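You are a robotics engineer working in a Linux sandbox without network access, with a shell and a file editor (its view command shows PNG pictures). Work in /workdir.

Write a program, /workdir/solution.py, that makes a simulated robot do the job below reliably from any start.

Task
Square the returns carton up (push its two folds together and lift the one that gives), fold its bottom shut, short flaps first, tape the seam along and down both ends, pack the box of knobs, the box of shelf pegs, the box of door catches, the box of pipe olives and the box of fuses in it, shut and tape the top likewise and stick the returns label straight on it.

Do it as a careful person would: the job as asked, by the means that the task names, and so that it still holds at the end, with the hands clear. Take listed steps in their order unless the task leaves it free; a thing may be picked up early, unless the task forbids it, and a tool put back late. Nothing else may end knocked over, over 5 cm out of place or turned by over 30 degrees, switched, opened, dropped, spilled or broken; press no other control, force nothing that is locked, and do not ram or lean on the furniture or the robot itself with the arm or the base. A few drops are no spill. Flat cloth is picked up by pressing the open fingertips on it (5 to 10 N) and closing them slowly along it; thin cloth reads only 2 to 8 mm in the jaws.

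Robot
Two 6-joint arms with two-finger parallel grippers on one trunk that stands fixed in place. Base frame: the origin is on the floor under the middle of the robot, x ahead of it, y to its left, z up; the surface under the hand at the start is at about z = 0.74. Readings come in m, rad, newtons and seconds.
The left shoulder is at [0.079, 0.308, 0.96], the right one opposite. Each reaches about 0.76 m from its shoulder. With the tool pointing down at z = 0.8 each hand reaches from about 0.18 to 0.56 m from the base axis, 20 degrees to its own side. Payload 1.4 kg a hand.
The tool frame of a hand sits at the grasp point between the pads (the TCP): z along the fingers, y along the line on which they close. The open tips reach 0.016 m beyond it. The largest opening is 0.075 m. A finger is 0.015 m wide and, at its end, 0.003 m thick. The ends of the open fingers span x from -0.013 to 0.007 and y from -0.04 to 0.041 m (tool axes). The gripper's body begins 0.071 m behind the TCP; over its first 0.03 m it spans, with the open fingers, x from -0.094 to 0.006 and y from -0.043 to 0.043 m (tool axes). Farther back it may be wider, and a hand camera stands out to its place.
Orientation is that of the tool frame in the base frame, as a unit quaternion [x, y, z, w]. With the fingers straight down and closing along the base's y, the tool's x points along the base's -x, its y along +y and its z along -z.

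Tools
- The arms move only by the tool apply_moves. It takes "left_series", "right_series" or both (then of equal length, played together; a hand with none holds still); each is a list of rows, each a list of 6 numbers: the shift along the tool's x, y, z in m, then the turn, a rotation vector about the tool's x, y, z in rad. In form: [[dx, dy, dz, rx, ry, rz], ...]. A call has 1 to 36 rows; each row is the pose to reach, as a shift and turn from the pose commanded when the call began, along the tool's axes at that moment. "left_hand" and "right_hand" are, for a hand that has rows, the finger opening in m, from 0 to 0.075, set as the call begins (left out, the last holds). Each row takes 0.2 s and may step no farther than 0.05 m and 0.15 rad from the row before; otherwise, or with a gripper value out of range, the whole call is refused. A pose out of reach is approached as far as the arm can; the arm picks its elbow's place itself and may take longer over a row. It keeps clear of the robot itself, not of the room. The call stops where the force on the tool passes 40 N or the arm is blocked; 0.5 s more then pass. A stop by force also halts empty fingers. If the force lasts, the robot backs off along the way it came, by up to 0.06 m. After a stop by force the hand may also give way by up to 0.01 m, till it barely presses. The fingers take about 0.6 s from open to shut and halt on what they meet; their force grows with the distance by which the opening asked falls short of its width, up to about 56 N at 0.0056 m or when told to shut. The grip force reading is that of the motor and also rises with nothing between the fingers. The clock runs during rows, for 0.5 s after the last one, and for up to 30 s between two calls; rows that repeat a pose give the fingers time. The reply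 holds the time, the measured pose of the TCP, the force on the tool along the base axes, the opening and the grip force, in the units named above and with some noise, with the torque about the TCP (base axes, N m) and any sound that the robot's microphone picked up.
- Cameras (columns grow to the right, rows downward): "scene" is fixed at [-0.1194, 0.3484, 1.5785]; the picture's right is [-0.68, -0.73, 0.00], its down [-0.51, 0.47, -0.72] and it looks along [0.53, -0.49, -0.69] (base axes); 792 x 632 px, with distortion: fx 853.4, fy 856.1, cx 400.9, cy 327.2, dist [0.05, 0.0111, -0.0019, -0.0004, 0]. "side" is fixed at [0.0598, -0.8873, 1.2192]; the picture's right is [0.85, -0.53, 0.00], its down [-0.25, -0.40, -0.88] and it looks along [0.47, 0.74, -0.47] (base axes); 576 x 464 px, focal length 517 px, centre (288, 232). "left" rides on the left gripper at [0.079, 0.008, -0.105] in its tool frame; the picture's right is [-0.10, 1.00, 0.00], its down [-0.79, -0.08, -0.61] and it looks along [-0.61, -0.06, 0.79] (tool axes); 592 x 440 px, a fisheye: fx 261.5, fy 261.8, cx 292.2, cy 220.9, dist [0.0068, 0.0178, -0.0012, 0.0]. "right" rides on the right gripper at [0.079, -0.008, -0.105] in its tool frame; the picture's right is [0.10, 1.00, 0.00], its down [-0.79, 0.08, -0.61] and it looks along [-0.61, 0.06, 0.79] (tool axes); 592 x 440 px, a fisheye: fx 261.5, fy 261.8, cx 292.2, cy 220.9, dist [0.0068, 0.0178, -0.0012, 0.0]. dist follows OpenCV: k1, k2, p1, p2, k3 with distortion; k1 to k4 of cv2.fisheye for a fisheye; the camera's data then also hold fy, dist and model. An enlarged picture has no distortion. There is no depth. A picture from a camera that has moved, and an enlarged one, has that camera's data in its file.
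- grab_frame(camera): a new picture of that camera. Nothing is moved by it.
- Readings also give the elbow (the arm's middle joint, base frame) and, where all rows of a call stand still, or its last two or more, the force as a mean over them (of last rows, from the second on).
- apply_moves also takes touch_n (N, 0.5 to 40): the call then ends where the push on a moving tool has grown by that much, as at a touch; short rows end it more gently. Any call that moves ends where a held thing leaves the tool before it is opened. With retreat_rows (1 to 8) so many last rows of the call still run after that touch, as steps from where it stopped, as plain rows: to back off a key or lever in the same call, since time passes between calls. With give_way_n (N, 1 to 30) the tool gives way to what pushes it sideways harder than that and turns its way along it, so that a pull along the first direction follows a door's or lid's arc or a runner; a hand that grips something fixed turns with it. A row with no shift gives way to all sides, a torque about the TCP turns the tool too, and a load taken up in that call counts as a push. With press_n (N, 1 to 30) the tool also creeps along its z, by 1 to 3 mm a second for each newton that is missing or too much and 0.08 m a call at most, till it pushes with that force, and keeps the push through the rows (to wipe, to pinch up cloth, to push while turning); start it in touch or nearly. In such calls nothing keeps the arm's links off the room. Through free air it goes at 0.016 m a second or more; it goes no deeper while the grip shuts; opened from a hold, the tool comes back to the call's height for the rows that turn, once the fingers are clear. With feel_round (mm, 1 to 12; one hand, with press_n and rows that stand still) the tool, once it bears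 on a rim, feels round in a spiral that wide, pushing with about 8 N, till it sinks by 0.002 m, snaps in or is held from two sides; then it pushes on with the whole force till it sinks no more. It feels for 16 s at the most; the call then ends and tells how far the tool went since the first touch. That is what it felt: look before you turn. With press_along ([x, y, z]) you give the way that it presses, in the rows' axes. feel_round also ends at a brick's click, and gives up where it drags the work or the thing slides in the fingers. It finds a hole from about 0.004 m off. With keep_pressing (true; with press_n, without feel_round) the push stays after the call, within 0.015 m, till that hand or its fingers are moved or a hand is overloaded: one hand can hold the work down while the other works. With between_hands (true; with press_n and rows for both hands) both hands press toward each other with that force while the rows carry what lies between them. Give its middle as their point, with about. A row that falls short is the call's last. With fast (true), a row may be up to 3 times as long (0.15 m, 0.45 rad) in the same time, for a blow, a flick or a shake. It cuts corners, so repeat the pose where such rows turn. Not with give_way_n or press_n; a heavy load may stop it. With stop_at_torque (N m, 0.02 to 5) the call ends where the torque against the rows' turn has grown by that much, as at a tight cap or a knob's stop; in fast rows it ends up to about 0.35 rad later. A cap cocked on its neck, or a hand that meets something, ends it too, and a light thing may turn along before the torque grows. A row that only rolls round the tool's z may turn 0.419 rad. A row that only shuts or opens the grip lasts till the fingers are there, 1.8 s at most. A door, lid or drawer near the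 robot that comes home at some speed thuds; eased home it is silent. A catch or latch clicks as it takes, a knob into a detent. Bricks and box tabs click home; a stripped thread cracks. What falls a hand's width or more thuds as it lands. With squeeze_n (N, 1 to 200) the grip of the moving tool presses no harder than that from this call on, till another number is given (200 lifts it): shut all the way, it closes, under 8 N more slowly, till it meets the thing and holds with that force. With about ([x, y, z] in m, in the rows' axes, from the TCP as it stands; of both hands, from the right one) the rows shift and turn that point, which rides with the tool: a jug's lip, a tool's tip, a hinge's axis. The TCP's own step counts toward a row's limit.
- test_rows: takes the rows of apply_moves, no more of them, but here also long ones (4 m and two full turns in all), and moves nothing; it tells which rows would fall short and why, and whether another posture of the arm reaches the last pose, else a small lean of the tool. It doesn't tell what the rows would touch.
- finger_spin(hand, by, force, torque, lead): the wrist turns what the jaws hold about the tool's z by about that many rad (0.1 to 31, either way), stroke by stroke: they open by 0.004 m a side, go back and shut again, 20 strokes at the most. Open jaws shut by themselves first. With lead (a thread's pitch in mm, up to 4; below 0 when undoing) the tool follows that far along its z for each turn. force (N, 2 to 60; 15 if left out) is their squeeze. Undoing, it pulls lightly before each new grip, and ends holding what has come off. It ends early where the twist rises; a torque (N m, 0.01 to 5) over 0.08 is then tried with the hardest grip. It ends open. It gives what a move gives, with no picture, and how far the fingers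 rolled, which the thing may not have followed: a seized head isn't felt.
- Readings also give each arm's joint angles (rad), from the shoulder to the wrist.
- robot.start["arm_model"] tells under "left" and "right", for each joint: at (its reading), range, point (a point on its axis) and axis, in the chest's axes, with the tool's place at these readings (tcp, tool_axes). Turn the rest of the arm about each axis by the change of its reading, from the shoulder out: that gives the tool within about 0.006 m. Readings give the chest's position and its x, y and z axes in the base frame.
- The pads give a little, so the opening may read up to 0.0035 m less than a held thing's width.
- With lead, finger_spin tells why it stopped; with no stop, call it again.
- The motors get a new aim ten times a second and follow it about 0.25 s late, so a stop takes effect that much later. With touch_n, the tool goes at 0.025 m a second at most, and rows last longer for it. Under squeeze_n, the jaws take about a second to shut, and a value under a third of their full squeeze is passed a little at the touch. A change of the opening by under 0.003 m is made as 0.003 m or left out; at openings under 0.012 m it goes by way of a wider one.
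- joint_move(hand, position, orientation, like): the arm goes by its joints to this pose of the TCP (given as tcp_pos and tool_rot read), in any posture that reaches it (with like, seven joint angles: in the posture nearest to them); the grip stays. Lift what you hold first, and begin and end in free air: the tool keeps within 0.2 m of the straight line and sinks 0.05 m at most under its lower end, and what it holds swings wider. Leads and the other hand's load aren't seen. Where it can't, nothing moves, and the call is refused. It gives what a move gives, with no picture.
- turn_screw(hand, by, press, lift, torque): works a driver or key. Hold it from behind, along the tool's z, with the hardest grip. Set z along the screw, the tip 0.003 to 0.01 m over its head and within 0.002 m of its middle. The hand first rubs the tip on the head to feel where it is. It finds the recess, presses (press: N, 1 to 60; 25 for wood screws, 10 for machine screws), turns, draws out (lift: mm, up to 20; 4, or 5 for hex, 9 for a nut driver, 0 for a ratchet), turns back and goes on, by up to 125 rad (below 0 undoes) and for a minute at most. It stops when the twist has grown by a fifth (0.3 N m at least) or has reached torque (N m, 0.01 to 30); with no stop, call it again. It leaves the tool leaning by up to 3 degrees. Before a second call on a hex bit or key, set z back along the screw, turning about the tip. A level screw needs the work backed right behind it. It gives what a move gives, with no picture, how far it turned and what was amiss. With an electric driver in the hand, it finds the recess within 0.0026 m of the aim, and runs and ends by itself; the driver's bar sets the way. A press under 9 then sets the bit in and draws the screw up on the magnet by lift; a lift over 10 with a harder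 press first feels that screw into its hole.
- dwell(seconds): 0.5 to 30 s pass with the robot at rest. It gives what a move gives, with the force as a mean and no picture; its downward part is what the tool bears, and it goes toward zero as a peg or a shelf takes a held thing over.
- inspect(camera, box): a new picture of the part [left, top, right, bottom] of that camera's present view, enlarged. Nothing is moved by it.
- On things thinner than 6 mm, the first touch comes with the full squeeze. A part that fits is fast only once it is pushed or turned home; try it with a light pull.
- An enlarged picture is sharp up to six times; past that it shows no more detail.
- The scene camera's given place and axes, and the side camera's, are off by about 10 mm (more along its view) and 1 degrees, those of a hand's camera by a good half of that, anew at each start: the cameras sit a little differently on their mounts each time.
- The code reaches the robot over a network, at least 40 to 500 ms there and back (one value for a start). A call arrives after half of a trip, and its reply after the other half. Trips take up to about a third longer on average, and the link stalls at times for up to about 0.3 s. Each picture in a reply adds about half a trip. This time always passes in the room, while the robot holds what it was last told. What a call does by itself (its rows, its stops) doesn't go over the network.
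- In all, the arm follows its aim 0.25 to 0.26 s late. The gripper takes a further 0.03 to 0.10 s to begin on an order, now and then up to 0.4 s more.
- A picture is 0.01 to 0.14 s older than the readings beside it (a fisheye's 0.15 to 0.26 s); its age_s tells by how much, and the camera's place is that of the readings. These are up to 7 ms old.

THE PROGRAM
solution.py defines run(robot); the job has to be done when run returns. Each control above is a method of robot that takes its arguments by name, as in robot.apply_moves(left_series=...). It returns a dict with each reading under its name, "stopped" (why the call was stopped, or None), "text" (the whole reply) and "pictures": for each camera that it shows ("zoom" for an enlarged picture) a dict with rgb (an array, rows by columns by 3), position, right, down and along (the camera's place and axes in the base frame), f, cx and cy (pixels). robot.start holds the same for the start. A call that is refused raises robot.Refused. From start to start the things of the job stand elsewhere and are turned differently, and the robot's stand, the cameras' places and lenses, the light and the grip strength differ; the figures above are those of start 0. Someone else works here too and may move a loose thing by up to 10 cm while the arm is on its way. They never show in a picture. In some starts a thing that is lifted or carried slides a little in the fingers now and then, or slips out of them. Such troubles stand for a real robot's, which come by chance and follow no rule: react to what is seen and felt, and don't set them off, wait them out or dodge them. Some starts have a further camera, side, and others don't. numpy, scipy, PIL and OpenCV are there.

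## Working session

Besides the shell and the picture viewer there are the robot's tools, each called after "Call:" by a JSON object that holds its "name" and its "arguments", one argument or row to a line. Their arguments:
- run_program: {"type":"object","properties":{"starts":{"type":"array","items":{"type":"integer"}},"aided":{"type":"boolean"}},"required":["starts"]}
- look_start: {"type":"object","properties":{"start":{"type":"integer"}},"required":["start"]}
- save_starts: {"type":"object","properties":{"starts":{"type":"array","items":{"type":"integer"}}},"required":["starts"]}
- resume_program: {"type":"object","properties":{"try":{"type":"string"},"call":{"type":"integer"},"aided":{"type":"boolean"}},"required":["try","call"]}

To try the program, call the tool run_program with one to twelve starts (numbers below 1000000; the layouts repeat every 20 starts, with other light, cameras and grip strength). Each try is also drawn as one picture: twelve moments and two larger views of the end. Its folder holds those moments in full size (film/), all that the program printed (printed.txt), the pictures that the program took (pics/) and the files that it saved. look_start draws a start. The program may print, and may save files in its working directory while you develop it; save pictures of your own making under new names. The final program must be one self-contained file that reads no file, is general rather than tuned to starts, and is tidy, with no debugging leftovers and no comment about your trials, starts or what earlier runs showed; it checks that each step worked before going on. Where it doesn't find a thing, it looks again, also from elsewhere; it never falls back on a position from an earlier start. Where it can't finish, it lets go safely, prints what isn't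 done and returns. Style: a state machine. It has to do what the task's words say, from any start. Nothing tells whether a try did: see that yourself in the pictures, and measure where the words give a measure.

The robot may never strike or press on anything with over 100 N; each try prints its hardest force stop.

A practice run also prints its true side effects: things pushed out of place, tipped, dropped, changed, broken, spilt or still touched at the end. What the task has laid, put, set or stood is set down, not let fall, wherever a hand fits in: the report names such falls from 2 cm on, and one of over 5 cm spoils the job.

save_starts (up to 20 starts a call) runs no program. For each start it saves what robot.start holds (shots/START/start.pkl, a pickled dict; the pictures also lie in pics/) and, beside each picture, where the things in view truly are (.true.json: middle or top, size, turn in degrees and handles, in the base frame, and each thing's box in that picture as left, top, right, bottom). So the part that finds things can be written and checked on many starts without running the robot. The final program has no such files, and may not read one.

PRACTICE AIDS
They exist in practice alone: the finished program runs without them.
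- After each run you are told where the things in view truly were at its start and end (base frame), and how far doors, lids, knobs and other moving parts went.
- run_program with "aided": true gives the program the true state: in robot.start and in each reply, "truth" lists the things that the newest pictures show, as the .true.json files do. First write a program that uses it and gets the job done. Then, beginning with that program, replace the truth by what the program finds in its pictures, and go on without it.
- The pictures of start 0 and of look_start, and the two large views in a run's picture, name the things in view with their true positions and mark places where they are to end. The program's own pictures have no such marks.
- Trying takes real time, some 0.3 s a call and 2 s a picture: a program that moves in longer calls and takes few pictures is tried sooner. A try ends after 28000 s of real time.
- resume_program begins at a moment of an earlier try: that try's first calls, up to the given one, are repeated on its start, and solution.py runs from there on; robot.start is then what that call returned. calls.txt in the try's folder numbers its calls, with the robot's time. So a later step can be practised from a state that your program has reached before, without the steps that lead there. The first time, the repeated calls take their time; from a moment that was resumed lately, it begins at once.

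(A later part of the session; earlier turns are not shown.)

```bash
cd /workdir && wc -l src/*.py
```

```text
   315 src/a_geom.py
   114 src/b_room.py
   287 src/c_motion.py
   276 src/d_things.py
   260 src/e_sight.py
   209 src/f_eyes.py
   323 src/g_bench.py
   128 src/h_survey.py
   261 src/i_boxes.py
   501 src/j_carton.py
   347 src/k_tape.py
   121 src/l_label.py
   129 src/m_job.py
    84 src/z_dev.py
  3355 total
```

```bash
cd /workdir && cat src/j_carton.py
```

```text
# ----------------------------------------------------------------------------
# Making up the carton: squaring it, standing it on end, folding its flaps and turning it over.
# ----------------------------------------------------------------------------
BOTTOM_SITES = (0.42, 0.47), (-0.15, -0.11), (-53, -49)
TOP_SITES = (0.448, 0.48), (-0.155, -0.145), (-54, -45)
FOLD_PUSH, HARD_PUSH, CLASP = 13, 27, 8.5
END = LENGTH / 2 + BOARD


def standing_carton(site):
    """The open tube on its flaps, at a place on the table."""
    return Carton(site).grounded()


def open_carton(site):
    """The carton with its bottom shut, at a place on the table."""
    return Carton(site).folded(range(4), SHUT).upended().placed(site).grounded()


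def hull(T):
    """One block round a carton with its flaps straight."""
    return block(T, LENGTH + 0.03, WIDTH + 0.01, 2 * (HINGE[1] + FLAP))


def fold_fingers(carton, angle, shift, left_lean, left_out, right_out, place, force=0.0, steep=None, off=0.0):
    """Both closed hands at the folds of a lying carton whose corners stand at some angles (degrees).
    Gives for each hand its poses and its push."""
    u = heading(yaw_of(axis(carton.T, 0)))
    v = np.cross(Z, u)
    foot = origin(carton.wall(3)) * (1, 1, 0) + (TABLE + BOARD) * Z + times(shift, u) + times(place, v)
    left_fold = foot - LENGTH / 2 * u
    right_fold = foot + LENGTH / 2 * u + WIDTH * (times(np.cos(rad(angle)), u) + times(np.sin(rad(angle)), Z))

    def leaning(lean, out):
        return axes(times(np.sin(rad(lean)), u) + times(out, v) - times(np.cos(rad(lean)), Z), x=-v)

    R = leaning(np.interp(angle, (2, 20, 45, 90, 120), (0, 7, 15, 32, 38)), right_out)
    deep = np.interp(angle, (2, 14, 45, 100), (0.007, 0.012, 0.02, 0.028))
    right = tip_at(right_fold - times(0.003 + 0.2 * deep + off, R[..., 1]) + times(deep, R[..., 2]), R)
    R = leaning(left_lean + (45 - left_lean) * np.interp(angle, (14, 100), (0, 1)), left_out)
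    left = tip_at(left_fold - times(0.004 + off, u) + times(np.interp(angle, (45, 75), (0, 0.016)), Z), R)
    down = rad(np.interp(angle, (0, 60, 105), (0, 24.6, 69)) if steep is None else steep)
    push = times(force, -times(np.cos(down), u) - times(np.sin(down), Z))
    stay = (times(np.minimum(-dot(push, u) * np.interp(angle, (20, 45), (0.8, 1)), 17), u)
            - times(np.interp(angle, (24, 60), (14, 0)) * np.minimum(np.divide(force, 8), 1), Z))
    return {"left": (left, stay), "right": (right, push)}


def flap_pinch(slant, face, place, back=0.0):
    """The tool on a flap's edge, in the flap's frame: slanted in its plane, at a place along it."""
    z = vec(np.sin(slant), 0, -np.cos(slant))
    return pose(vec(place, 0, FLAP - 0.012) - times(back, z), axes(z, y=times(face, Y)))


def flap_pinches(side, slants):
    half = (WIDTH, LENGTH)[side % 2] / 2 - 0.02
    slant, face, share = choices(rad(slants), (1, -1), (0, -0.5, 0.5, 1))
    place = np.where(share == 1, -np.sign(slant), share) * half
    return flap_pinch(slant, face, place), (0.002 * np.abs(slant) + 0.03 * np.abs(place))[:, 0]


def apart(carton, side):
    """A carton's blocks but for one upper flap, and that flap."""
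    blocks = carton.blocks()
    flap = blocks.pop(3 * side + 1)
    return blocks, [flap]


def flap_tips(carton, side, angles):
    """Where a fingertip bears on the outside of a flap."""
    return at(carton.flap(side, rad(angles)), (0, -0.004, 0.066))


def wall_finger(hand, R, half, lines, force=0.0, off=0.0):
    """A closed hand on its side of a carton that reaches some way along some lines: its poses and its push."""
    out = -SIDE[hand] * axis(lines, 0)
    return tip_at(origin(lines) + out * (half - 0.001 + off), R), force * (0.06 * Z - out)


class Folding(Boxing):
    def choose_site(self, ideal, behind):
        """A place for the carton near the ideal ones (a table of x, y and heading), with some room behind."""
        (front, _), _ = self.table
        xs, ys, yaws = ideal
        x, y, yaw = choices(xs[0] + np.arange(-0.03, 0.1, 0.005), ys[0] + np.arange(-0.07, 0.07, 0.005), np.arange(-66, -40, 3))
        sites = lying(x, y, TABLE, rad(yaw))
        foot = at(sites, vec(*choices((-1, 1), (-1, 1)), 0)[:, 0] * (LENGTH / 2, WIDTH / 2, 0))
        swing = at(sites, ground((-0.13, 0.13), (-0.1, behind), 0.05, 0.02).reshape(-1, 3))
        fixed = off_blocks(swing, self.blocks((*FIXTURES, "carton", *BOXES))).min(1)
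        cost = (np.abs(x - xs[0]) + 0.7 * np.abs(y - np.interp(x, xs, ys)) + 0.002 * np.abs(yaw - np.interp(x, xs, yaws)))[:, 0]
        cost += 5 * np.maximum(front - 0.03 - foot[..., 0].min(1), 0) + 5 * np.maximum(0.015 - fixed, 0)
        site = sites[np.argmin(cost), 0]
        note("site", origin(site).round(3), deg(yaw_of(axis(site, 0))).round(), cost.min().round(3))  # DEV
        return site

    def keep_out(self):
        """Where no box may lie while the carton is squared, stood up and turned over."""
        wall = level(self.carton.wall(3) @ pose(R=rot(X, -SHUT)), TABLE)
        way = between(wall @ pose((0.03, 0.03, 0)), self.bottom_site, np.linspace(0.3, 1, 4))
        return [block(wall @ pose((-LENGTH / 2 - 0.02, 0, 0)), 0.05, 0.07, 0.2), *(block(T, 0.26, 0.19, 0.2) for T in way),
                block(wall @ pose((LENGTH / 2 + WIDTH + 0.03, -0.05, 0)), 0.1, 0.25, 0.2),
                block(self.bottom_site @ pose((0, 0.02, 0)), 0.28, 0.25, 0.2), block(self.top_site, 0.29, 0.23, 0.2),
                block(self.bottom_site @ pose((0.15, 0, 0)), 0.2, 0.2, 0.2)]

    def plan_squaring(self):
        """How far the carton is shifted, how the fingers lean, and where along the folds they bear."""
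        carton, others = self.carton, self.blocks((*FIXTURES, "carton"))
        u = axis(carton.T, 0)
        shifts = np.arange(0, 0.13, 0.02)
        bent = Carton(carton.T, rad(140))
        bent = bent.placed(shifted(bent.T, origin(carton.wall(3)) - origin(bent.wall(3))))
        P = np.concatenate([at(T, vec(*choices(*[np.linspace(-1, 1, 9)] * 2), 0)[:, 0, [0, 2, 1]] * half)
                            for T, half in bent.blocks()[6:9]])
        room = off_blocks(P + times(shifts, u)[:, None], others).min(1)
        shift = shifts[np.argmax(np.minimum(room, 0.02) - 0.01 * np.abs(shifts - 0.02))]
        left_lean, left_out, right_out, place = choices((15, 23, 31, 39), (0.1, 0.3, 0.5), (0.1, 0.25, 0.4, 0.55), (0, -0.025, 0.025))
        angle = np.array([2, 21, 45, 70, 105, 137])
        fingers = fold_fingers(carton, angle, shift * np.interp(angle, (70, 105), (0, 1)), left_lean, left_out, right_out,
                               place, vec(FOLD_PUSH, HARD_PUSH - 2, 7, 5.5, 5.5, 6))
        before = fold_fingers(carton, angle[:1], 0, left_lean, left_out, right_out, place, off=0.014)
        scores = []
        for hand, (poses, push) in fingers.items():
            count = len(angle) - (hand == "left")
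            poses, push = chained(raised(before[hand][0], 0.04), poses[:, :count]), np.insert(push[:count], 0, 0, 0)
            scores.append(self.rate(hand, poses, but=("table", "carton"), gripped=self.room["table"],
                                    wrench=np.hstack([push, 0 * push])))
        score = np.minimum(np.min(scores, 0), 0.012) - (0.0004 * (left_lean - 15) + 0.004 * (left_out + right_out) + 0.08 * np.abs(place))[:, 0]
        k = best(score + 0.01, "square the carton")
        note("  squaring", shift, left_lean[k], left_out[k], right_out[k], place[k], scores[0][k].round(3), scores[1][k].round(3))  # DEV
        return shift, [v[k, 0] for v in (left_lean, left_out, right_out, place)]

    def open_out(self):
        """Pushes the flat carton's folds together, lifts the right one, and bends the corners well past square."""
        shift, style = self.plan_squaring()

        def fingers(angle, force=0.0, hands=HANDS, **more):
            angle = np.atleast_1d(angle).astype(float)
            moved = shift * (1 if "steep" in more else np.interp(angle, (max(start, 70), 105), (0, 1)))
            found = fold_fingers(carton, angle, moved, *style, force, **more)
            return {hand: Path(*found[hand]) for hand in hands}

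        def follow(angles):
            self.move(fingers(angles, np.minimum(FOLD_PUSH, 5 / np.sin(rad(np.minimum(angles, 65))))), speed=0.05, turn=0.4)
            for hand in HANDS:
                if norm(self.off_course(hand)) > 0.06:
                    raise Trouble(f"the {hand} finger has lost its fold")

        def span():
            return norm(at(self.arms["left"].now, TIP) - at(self.arms["right"].now, TIP))

        carton = self.carton
        start = max(deg(carton.corner), 2)
        self.travel({hand: raised(path.poses[0], 0.05) for hand, path in fingers(start, off=0.014).items()}, dict.fromkeys(HANDS, 0))
        self.confirm_carton()
        carton = self.carton
        self.move({hand: raised(path.poses, vec(0.03, 0.005)) for hand, path in fingers(start, off=0.014).items()})
        self.settle(*HANDS)
        self.move({hand: raised(path.poses, -0.002) for hand, path in fingers(start, off=0.01).items()}, speed=0.05)
        self.move(fingers(start, 3), speed=0.05)
        flat = span()
        for most in (HARD_PUSH, HARD_PUSH + 3, HARD_PUSH + 6) if start < 10 else ():
            follow(np.linspace(2, 12, 5))
            self.move(fingers(vec(15, 18, 21, 24, 27), vec(18, most - 4, most, most - 5, 12)), speed=0.15, brief=True)
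            follow(np.linspace(30, 42, 5))
            note("  span", round(flat, 4), round(span(), 4))  # DEV
            if span() < flat - 0.008:
                break
        else:
            if start < 10:
                raise Trouble("neither fold gives")
        follow(np.linspace(max(start, 45 * (start < 10)), 105, 20))
        left, u = self.arms["left"].now, axis(carton.T, 0)
        self.move({"left": chained(shifted(left, 0.02 * (Z - u)), shifted(left, 0.14 * Z - 0.1 * u))})
        most = 137 + 2 * min(self.tries[self.state], 3)
        self.move(fingers(np.arange(105, most + 1, 2), 6, ["right"], steep=75), speed=0.05, hold=10)
        angles = np.arange(most, 84, -4)
        self.move(fingers(angles, np.interp(angles, (90, most), (0, 6)), ["right"], steep=75), speed=0.06)
        self.move({"right": shifted(self.arms["right"].goal, 0.05 * Z + 0.03 * u)})
        return shifted(carton.wall(3), shift * u)

    def lying_tube(self, wall, corner):
        tube = Carton(self.carton.T, corner)
        return tube.placed(shifted(tube.T, origin(wall) - origin(tube.wall(3))))

    def shapes(self):
        carton = self.carton
        if self.state <= State.SQUARE:
            return [carton, *(self.lying_tube(carton.wall(3), rad(corner)) for corner in (2, 16, 32, 50, 68, 85))]
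        rolls = (0, 1, 2, -1) if self.state is State.TURN else (0, 1) if self.state < State.BOTTOM_TAPE else ()
        return [carton, *(carton.placed(level(carton.T, TABLE) @ pose(R=rot(X, k * SHUT))).grounded() for k in rolls)]

    def square(self):
        if self.carton.corner < rad(78):
            self.eyes.expect(self.lying_tube(self.open_out(), rad(85)), carton_doubt(0.012, 0.06, 0.08))
            self.stand_back()
            self.watch()
        if self.carton.corner < rad(78):
            raise Trouble("the carton isn't square")

    def tipping(self, tilt, low, high):
        """The lying tube's poses as it is tipped onto its far end by some angles (degrees) and carried to the site."""
        edge = vec(0, -WIDTH / 2 - BOARD, -HINGE[1] - FLAP)
        start = lying(*at(self.carton.T, edge)[:2], TABLE, yaw_of(axis(self.carton.T, 0)))
        s = np.clip((tilt - low) / (high - low), 0, 1)
        foot = raised(between(start, self.site @ pose(edge * Y), s), np.interp(s, (0, 0.2, 0.8, 1), (0, 0.015, 0.015, 0)))
        return foot @ pose(R=rot(X, rad(90 - tilt))) @ pose(-edge)

    def standing(self, grip, tilt, low, high):
        """The tool's poses on the uppermost flap as the tube is tipped. It turns only from low to high."""
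        flap = inv(self.carton.T) @ self.carton.flap(1, self.carton.flaps[1, 1])
        turned, placed = (self.tipping(t, low, high) @ flap @ grip for t in (np.clip(tilt, low, high), tilt))
        return pose(origin(placed), turned[..., :3, :3])

    def plan_standing(self):
        grips, cost = flap_pinches(1, np.arange(-60, 61, 10))
        plans = []
        for hand, low, high in [(hand, low, high) for hand in HANDS for low in (15, 28, 38) for high in (70, 80)]:
            room = 1
            for tilt in (0, low, (low + high) / 2, high, 90):
                poses = self.standing(grips, np.array([tilt], float), low, high)
                solid, flap = apart(self.carton.placed(self.tipping(tilt, low, high)), 1)
                poses = chained(backed(poses, 0.04), poses) if tilt in (0, 90) else poses
                room = np.minimum(room, self.rate(hand, poses, 0.04, ["carton"], solid, gripped=flap))
            score = np.minimum(room, 0.015) - 1.5 * cost + 0.0001 * (high - low) - 0.005 * (low > 30) + self.whim(len(cost))
            plans.append((score.max(), hand, grips[np.argmax(score), 0], low, high))
        return plans[best(np.array([plan[0] for plan in plans]) + 0.006, "stand the carton up")][1:]

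    def stand(self):
        """Stands the tube on its top flaps, by its uppermost bottom flap. That is pinched for the middle part
        of the way; before and after, it lies loosely between the fingers."""
        hand, grip, low, high = self.plan_standing()
        note("  stand", hand, low, high, origin(grip).round(3), axis(grip, 2).round(2))  # DEV

        def poses(*tilts):
            return self.standing(grip, np.hstack(tilts).astype(float), low, high)

        tilts = np.linspace(0, 90, 7)
        self.approach(hand, chained(backed(poses(0), 0.045), poses(tilts)), 0.06,
                      sweep=[hull(T) for T in self.tipping(tilts, low, high)])
        self.confirm_carton()
        self.move({hand: chained(backed(poses(0), 0.03), poses(0))}, speed=0.08)
        self.move({hand: poses(3)}, speed=0.03, grip={hand: 0.022 if low < 30 else 0.03})
        self.move({hand: poses(np.linspace(3, low, 6))}, speed=0.06, grip={hand: 0}, squeeze_n=10)
        self.pinch(hand)
        self.arms[hand].take(CARTON_WEIGHT, at(inv(poses(low)[0]), origin(self.tipping(low, low, high))))
        self.move({hand: poses(np.linspace(low, high, 11)[1:-1])}, turn=0.5)
        self.arms[hand].let_go()
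        self.move({hand: poses(high)}, speed=0.04)
        self.move({hand: poses(np.linspace(high, 90, 6))}, speed=0.06, grip={hand: 0.024})
        self.move({hand: backed(poses(90), 0.045)}, speed=0.06, grip={hand: 0.06})
        upright = Carton(self.tipping(90, low, high), self.carton.corner)
        self.eyes.expect(upright, carton_doubt(0.012, 0.08, 0.06, dict.fromkeys(LONG, 0.1)))
        self.stand_back()
        self.watch()
        if not self.on_end():
            raise Trouble("the carton hasn't stayed on end")

    def on_end(self):
        return axis(self.carton.T, 2)[2] > 0.9

    def pinch(self, hand):
        self.grip({hand: 0}, squeeze_n=40)
        if not 0.0009 < self.arms[hand].width < 0.008:
            raise Trouble(f"the {hand} hand has missed the flap")

    def plan_pinch(self, side, cartons, why):
        """The hand and the grip that can follow a flap through some states of the carton."""
        grips, cost = flap_pinches(side, np.arange(-90, 91, 10))
        plans = []
        for hand in HANDS:
            room = 1
            for carton in cartons:
                poses = carton.flap(side, carton.flaps[1, side]) @ grips
                solid, flap = apart(carton, side)
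                poses, width = (chained(backed(poses, 0.045), poses), 0.04) if carton is cartons[0] else (poses, 0)
                room = np.minimum(room, self.rate(hand, poses, width, ["carton"], solid + self.load(), gripped=flap))
            score = np.minimum(room, 0.015) - cost
            plans.append((score.max() + 0.006, hand, grips[np.argmax(score), 0]))
        plan = max(plans, key=lambda plan: plan[0])
        note("  pinch", why, side, plan[1], round(plan[0], 4), origin(plan[2]).round(3), axis(plan[2], 2).round(2))  # DEV
        return plan

    def take_flap(self, hand, side, grip, later, sweep=()):
        """Pinches a flap, with the other arm clear of the poses that are to follow."""
        def pinching():
            return self.carton.flap(side, self.carton.flaps[1, side]) @ grip

        self.approach(hand, chained(backed(pinching(), 0.045), later), 0.05, sweep=sweep)
        self.confirm_carton()
        self.move({hand: chained(backed(pinching(), 0.03), pinching())}, speed=0.08)
        self.pinch(hand)

    def centre(self):
        """Draws the carton to the site by a long flap, or between two fingertips, unless it is there."""
        def at_site(share=1.0):
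            return self.carton.placed(between(self.carton.T, raised(self.site, origin(self.carton.T)[2] - TABLE), share))

        def overhang(carton):
            return self.table[0][0] - corners(carton.blocks()[::3])[:, 0].min()

        for _ in range(3):
            distance, angle = gap(self.carton.T, at_site().T)
            if (max(distance, 0.15 * angle) < (0.016 if self.tries[self.state] else 0.028)
                    and overhang(self.carton) < max(0.035, overhang(at_site()) + 0.01)):
                return
            if self.least(LONG) > 70:
                self.slide(at_site())
                continue
            plans = [(*self.plan_pinch(side, [self.carton, at_site(0.5), at_site()], "centre"), side) for side in LONG]
            _, hand, grip, side = plans[best(np.array([plan[0] for plan in plans]), "draw the carton into place")]
            self.take_flap(hand, side, grip, at_site().flap(side, self.carton.flaps[1, side]) @ grip, at_site().blocks())
            way = np.array([at_site(s).flap(side, self.carton.flaps[1, side]) @ grip for s in np.linspace(0, 1, 6)])
            self.move({hand: way}, speed=0.06, turn=0.4, hold=1)
            self.move({hand: backed(way[-1], 0.045)}, speed=0.06, grip={hand: 0.05})
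            self.eyes.expect(at_site(), carton_doubt(0.01, 0.06, 0.04, {side: 0.1}))
            self.watch()

    def crease(self, side):
        """Pinches a flap and turns it in, so that its crease gives."""
        start = self.carton.flaps[1, side]
        for angle in rad([[45], [58, 45]][side % 2]):
            score, hand, grip = self.plan_pinch(side, [self.carton.folded([side], a) for a in np.linspace(start, angle, 3)], "crease")
            if score > 0.004:
                break
        best(np.array([score]), "fold a flap")
        rest, (down, twist) = 0.43 * angle, [(4, 0.3), (5, 0.45)][side % 2]
        self.take_flap(hand, side, grip, self.carton.flap(side, np.linspace(start, angle, 3)) @ grip)
        hinge = axis(self.carton.hinge(side), 0)
        poses = self.carton.flap(side, np.linspace(self.carton.flaps[1, side], angle, 12)[1:]) @ grip
        self.move({hand: Path(poses, -down * Z, NOWHERE, -twist * hinge)}, speed=0.05, turn=0.45, hold=3)
        loose = self.carton.flap(side, rest) @ grip
        self.move({hand: loose}, speed=0.06, grip={hand: 0.05})
        self.move({hand: backed(loose, 0.045)})
        self.eyes.expect(self.carton.folded([side], rest), carton_doubt(0.008, 0.06, 0.05, {side: 0.15}))
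        self.watch()

    def plan_push(self, sides, angles):
        """For each hand, the tool axes with which its fingertip can push its flap through some angles."""
        carton, found = self.carton, {}
        R = aimed(*choices(rad(np.arange(-180, 180, 20)), rad(np.arange(10, 61, 10)), rad(np.arange(-180, 180, 30))))
        for hand, side in sides.items():
            poses = tip_at(flap_tips(carton, side, angles), R)
            room = self.rate(hand, backed(poses[:, :1], 0.05))
            for i, angle in enumerate(angles):
                bent = carton.folded(sides.values(), rad(angle + 8)).blocks()
                room = np.minimum(room, self.rate(hand, poses[:, i:i + 1], but=["carton"], touched=bent + self.load()))
            score = np.minimum(room, 0.015) + 0.004 * np.minimum(R[:, 0, :, 2] @ axis(carton.wall(side), 1), 0.5)
            keep = np.argsort(-score)[:120:2]
            arm = self.arms[hand]
            found[hand] = R[keep, 0], score[keep], arm.balls(arm.linkage.inverse(poses[keep])[0], 0)
        (left, left_score, (P, radii)), (right, right_score, other) = found["left"], found["right"]
        room = np.array([off_balls(middles, radii, *other).min(-1) for middles in P])
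        score = np.minimum(np.minimum.outer(left_score, right_score), room - 0.006) + 0.2 * np.add.outer(left_score, right_score)
        i, j = np.unravel_index(np.argmax(score), score.shape)
        return score[i, j], {"left": left[i], "right": right[j]}

    def push_pair(self, pair, most, rest):
        """Pushes two opposite flaps in together, to some angle (degrees), and lets them spring back."""
        start = deg(min(self.carton.flaps[1, side] for side in pair)) - 12
        sides = dict(zip(HANDS, sorted(pair, key=lambda side: -origin(self.carton.wall(side))[1])))
        score, R = self.plan_push(sides, np.linspace(start, min(most, 135), 4))
        best(np.array([score + 0.004]), "push two flaps in")

        def fingers(angles, forces=(0.0, 0.0)):
            return {hand: Path(tip_at(flap_tips(self.carton, side, angles), R[hand]),
                               times(force, axis(self.carton.flap(side, rad(angles)), 1)))
                    for (hand, side), force in zip(sides.items(), forces)}

        def reached():
            _, y, z = np.transpose([at(inv(self.carton.hinge(side)) @ self.arms[hand].now, TIP) for hand, side in sides.items()])
            note("    tips", (deg(np.arctan2(y, z)) + 3.5).round(), np.hypot(y, z).round(3))  # DEV
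            return deg(np.arctan2(y, z)) + 3.5

        self.travel({hand: backed(path.poses[0], 0.045) for hand, path in fingers(vec(start)).items()}, dict.fromkeys(HANDS, 0))
        self.confirm_carton()
        self.move(fingers(vec(start)))
        aim, angle, forces = start, np.full(2, start), np.full(2, 4.0)
        for _ in range(12):
            before, angle = angle, reached()
            stalled = (aim == most) & (angle < before + 2) & ((angle > most - 10) | (forces > 9))
            if np.all((angle > most - 4) | stalled):
                break
            forces = np.clip(forces + 10 * rad(aim - angle - 4), 2, 10)
            angles = np.linspace(min(max(angle.min(), aim - 10), most), min(most, angle.min() + 30), 7)[1:]
            self.move(fingers(angles, forces), speed=0.09)
            aim = angles[-1]
        self.move(fingers(vec(aim), forces), hold=6)
        reached()  # DEV
        back = np.linspace(aim, rest - 25, 12)
        self.move(fingers(back, [np.interp(back, (rest, aim), (0, 2))] * 2))
        self.eyes.expect(self.carton.folded(pair, rad(rest)), carton_doubt(0.008, 0.06, 0.05, dict.fromkeys(pair, 0.1)))
        self.retreat(HANDS)
        self.stand_back()
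        self.watch()

    def least(self, pair):
        return deg(min(self.carton.flaps[1, side] for side in pair))

    def fold_short(self):
        """Folds the short flaps so far past shut that they stay level."""
        self.centre()
        for side in SHORT:
            if self.least([side]) < 12:
                self.crease(side)
        for most in (149, 160):
            if self.least(SHORT) < 84:
                self.push_pair(SHORT, most, 0.59 * most)
        if self.least(SHORT) < 80:
            raise Trouble("the short flaps don't stay down")

    def fold_long(self):
        """Folds the long flaps so far that one hand can hold both down."""
        self.centre()
        for side in LONG:
            if self.least([side]) < 12:
                self.crease(side)
        if self.least(LONG) < 44:
            self.push_pair(LONG, 92, 52)
        if self.least(LONG) < 40:
            raise Trouble("the long flaps don't stay folded")

    def plan_clasp(self, lines, half=END):
        """How well two fingertips can press on opposite walls of the carton along some lines,
        and a function that gives each hand's poses and push for that."""
        R = aimed(*choices(rad(np.arange(-180, 180, 15)), rad(np.arange(20, 81, 10)), rad(np.arange(-180, 180, 30))))
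        chosen, scores = {}, []
        for hand, arm in self.arms.items():
            room, strain = self.rate(hand, wall_finger(hand, R, half, lines[[0, -1]], off=0.03)[0], but=["carton"]), 0.7
            for line in lines[:, None]:
                poses, push = wall_finger(hand, R, half, line, CLASP)
                wrench, walls = np.hstack([push, 0 * push]), [block(line[0], 2 * half - BOARD, 0.3, 0.3)]
                room = np.minimum(room, self.rate(hand, poses, but=["carton"], touched=walls, wrench=wrench))
                strain = np.maximum(strain, arm.strain(poses, arm.bearing(poses, wrench)[1])[:, 0])
            score = np.minimum(room, 0.012) + 0.01 * R[:, 0, :, 2] @ unit(push[0]) - 0.02 * strain + self.whim(len(R))
            k = int(np.argmax(np.where(room > 0, score, -1)))
            chosen[hand] = R[k, 0]
            scores.append(room[k])
            note("  clasp", hand, room[k].round(3), strain[k].round(2), R[k, 0, :, 2].round(2))  # DEV
        return min(scores), lambda hand, *how: wall_finger(hand, chosen[hand], half, *how)

    def clasp(self, fingers, line):
        """Presses a fingertip on either side of the carton, where a line in its frame comes out."""
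        self.travel({hand: fingers(hand, self.carton.T @ line, 0, 0.03)[0] for hand in HANDS}, dict.fromkeys(HANDS, 0))
        self.confirm_carton()
        self.carry(fingers, self.carton.T @ line, 0, 0.01, speed=0.1)
        self.settle(*HANDS)
        self.carry(fingers, self.carton.T @ line, 0)
        self.carry(fingers, self.carton.T @ line)

    def carry(self, fingers, lines, force=CLASP, off=0.0, speed=0.05, hold=0):
        self.move({hand: Path(*fingers(hand, lines.reshape(-1, 4, 4), force, off)) for hand in HANDS}, speed, hold=hold)

    def unclasp(self, fingers, line, carton):
        self.carry(fingers, line, 0, 0.03, speed=0.06)
        self.eyes.expect(carton, carton_doubt(0.012, 0.06, 0.01, dict.fromkeys(range(4), 0.07)))
        self.stand_back()
        self.watch()

    def slide(self, goal):
        """Slides the shut carton over the table, held by its ends or by its long walls."""
        way = between(self.carton.T, goal.T, np.linspace(0, 1, 7))
        plans = [(*self.plan_clasp(way[::3] @ line, half), line)
                 for line, half in ((pose(), END), (pose(R=rot(Z, -SHUT)), WIDTH / 2 + BOARD))]
        _, fingers, line = plans[best(np.array([plan[0] for plan in plans]), "slide the carton into place")]
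        self.clasp(fingers, line)
        self.carry(fingers, way @ line, hold=2)
        self.unclasp(fingers, goal.T @ line, goal)

    def turn_over(self):
        """Lifts the carton between two fingertips that lie toward its open end, so that it swings round,
        carries it to the site and rolls it down onto its taped bottom. While it stands on its flaps,
        the fingertips lie a little to one side, so that it tips."""
        def lifting():
            start = self.carton.T @ pivot
            height = origin(start)[2]
            return level(start, height) @ pose(vec(0, way * vec(0, 0.015, 0.035, 0.05), vec(0, 0.37, 0.66, 1) * (TABLE + radius + 0.026 - height)))

        way = -1 if axis(self.carton.T, 2) @ axis(self.top_site, 1) > 0.5 else 1
        aside, up = 0.024 * (axis(self.carton.T, 2)[2] < -0.5), 0.041
        pivot, edge = pose((0, way * aside, up)), WIDTH / 2 + BOARD / 2
        radius, last = math.hypot(edge + aside, LID + up), math.atan2(edge + aside, LID + up)
        arc, radii = last * vec(-0.2, 0, 0.25, 0.5, 0.75, 1), radius + vec(0.024, 0.01, -0.003, -0.006, -0.006, -0.005)
        for farther in (0.015, 0, 0.03):
            down = self.top_site @ pose(vec(0, way * (radii * np.sin(arc) - edge) + farther * (way > 0), radii * np.cos(arc)))
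            down = chained(down, self.top_site @ pose((0, way * aside, LID + up - 0.004)))
            score, fingers = self.plan_clasp(chained(lifting()[[0, -1]], down[[0, 3, -2, -1]]))
            if score > 0.003:
                break
        best(np.array([score]), "turn the carton over")
        self.clasp(fingers, pivot)
        self.carry(fingers, lifting()[1:], speed=0.04, hold=4)
        self.hanging()  # DEV
        self.carry(fingers, between(lifting()[-1], down[0], vec(0.5, 1)), speed=0.06)
        self.hanging()  # DEV
        self.carry(fingers, down[1:], speed=0.045)
        self.unclasp(fingers, down[-1], self.carton.placed(self.top_site).grounded())

    def hanging(self):  # DEV
        os.makedirs("see", exist_ok=True); cv2.imwrite(f"see/{self.calls():04d}_hang.jpg", self.robot.grab_frame(camera="scene")["pictures"]["scene"]["rgb"][:, :, ::-1])  # DEV
```

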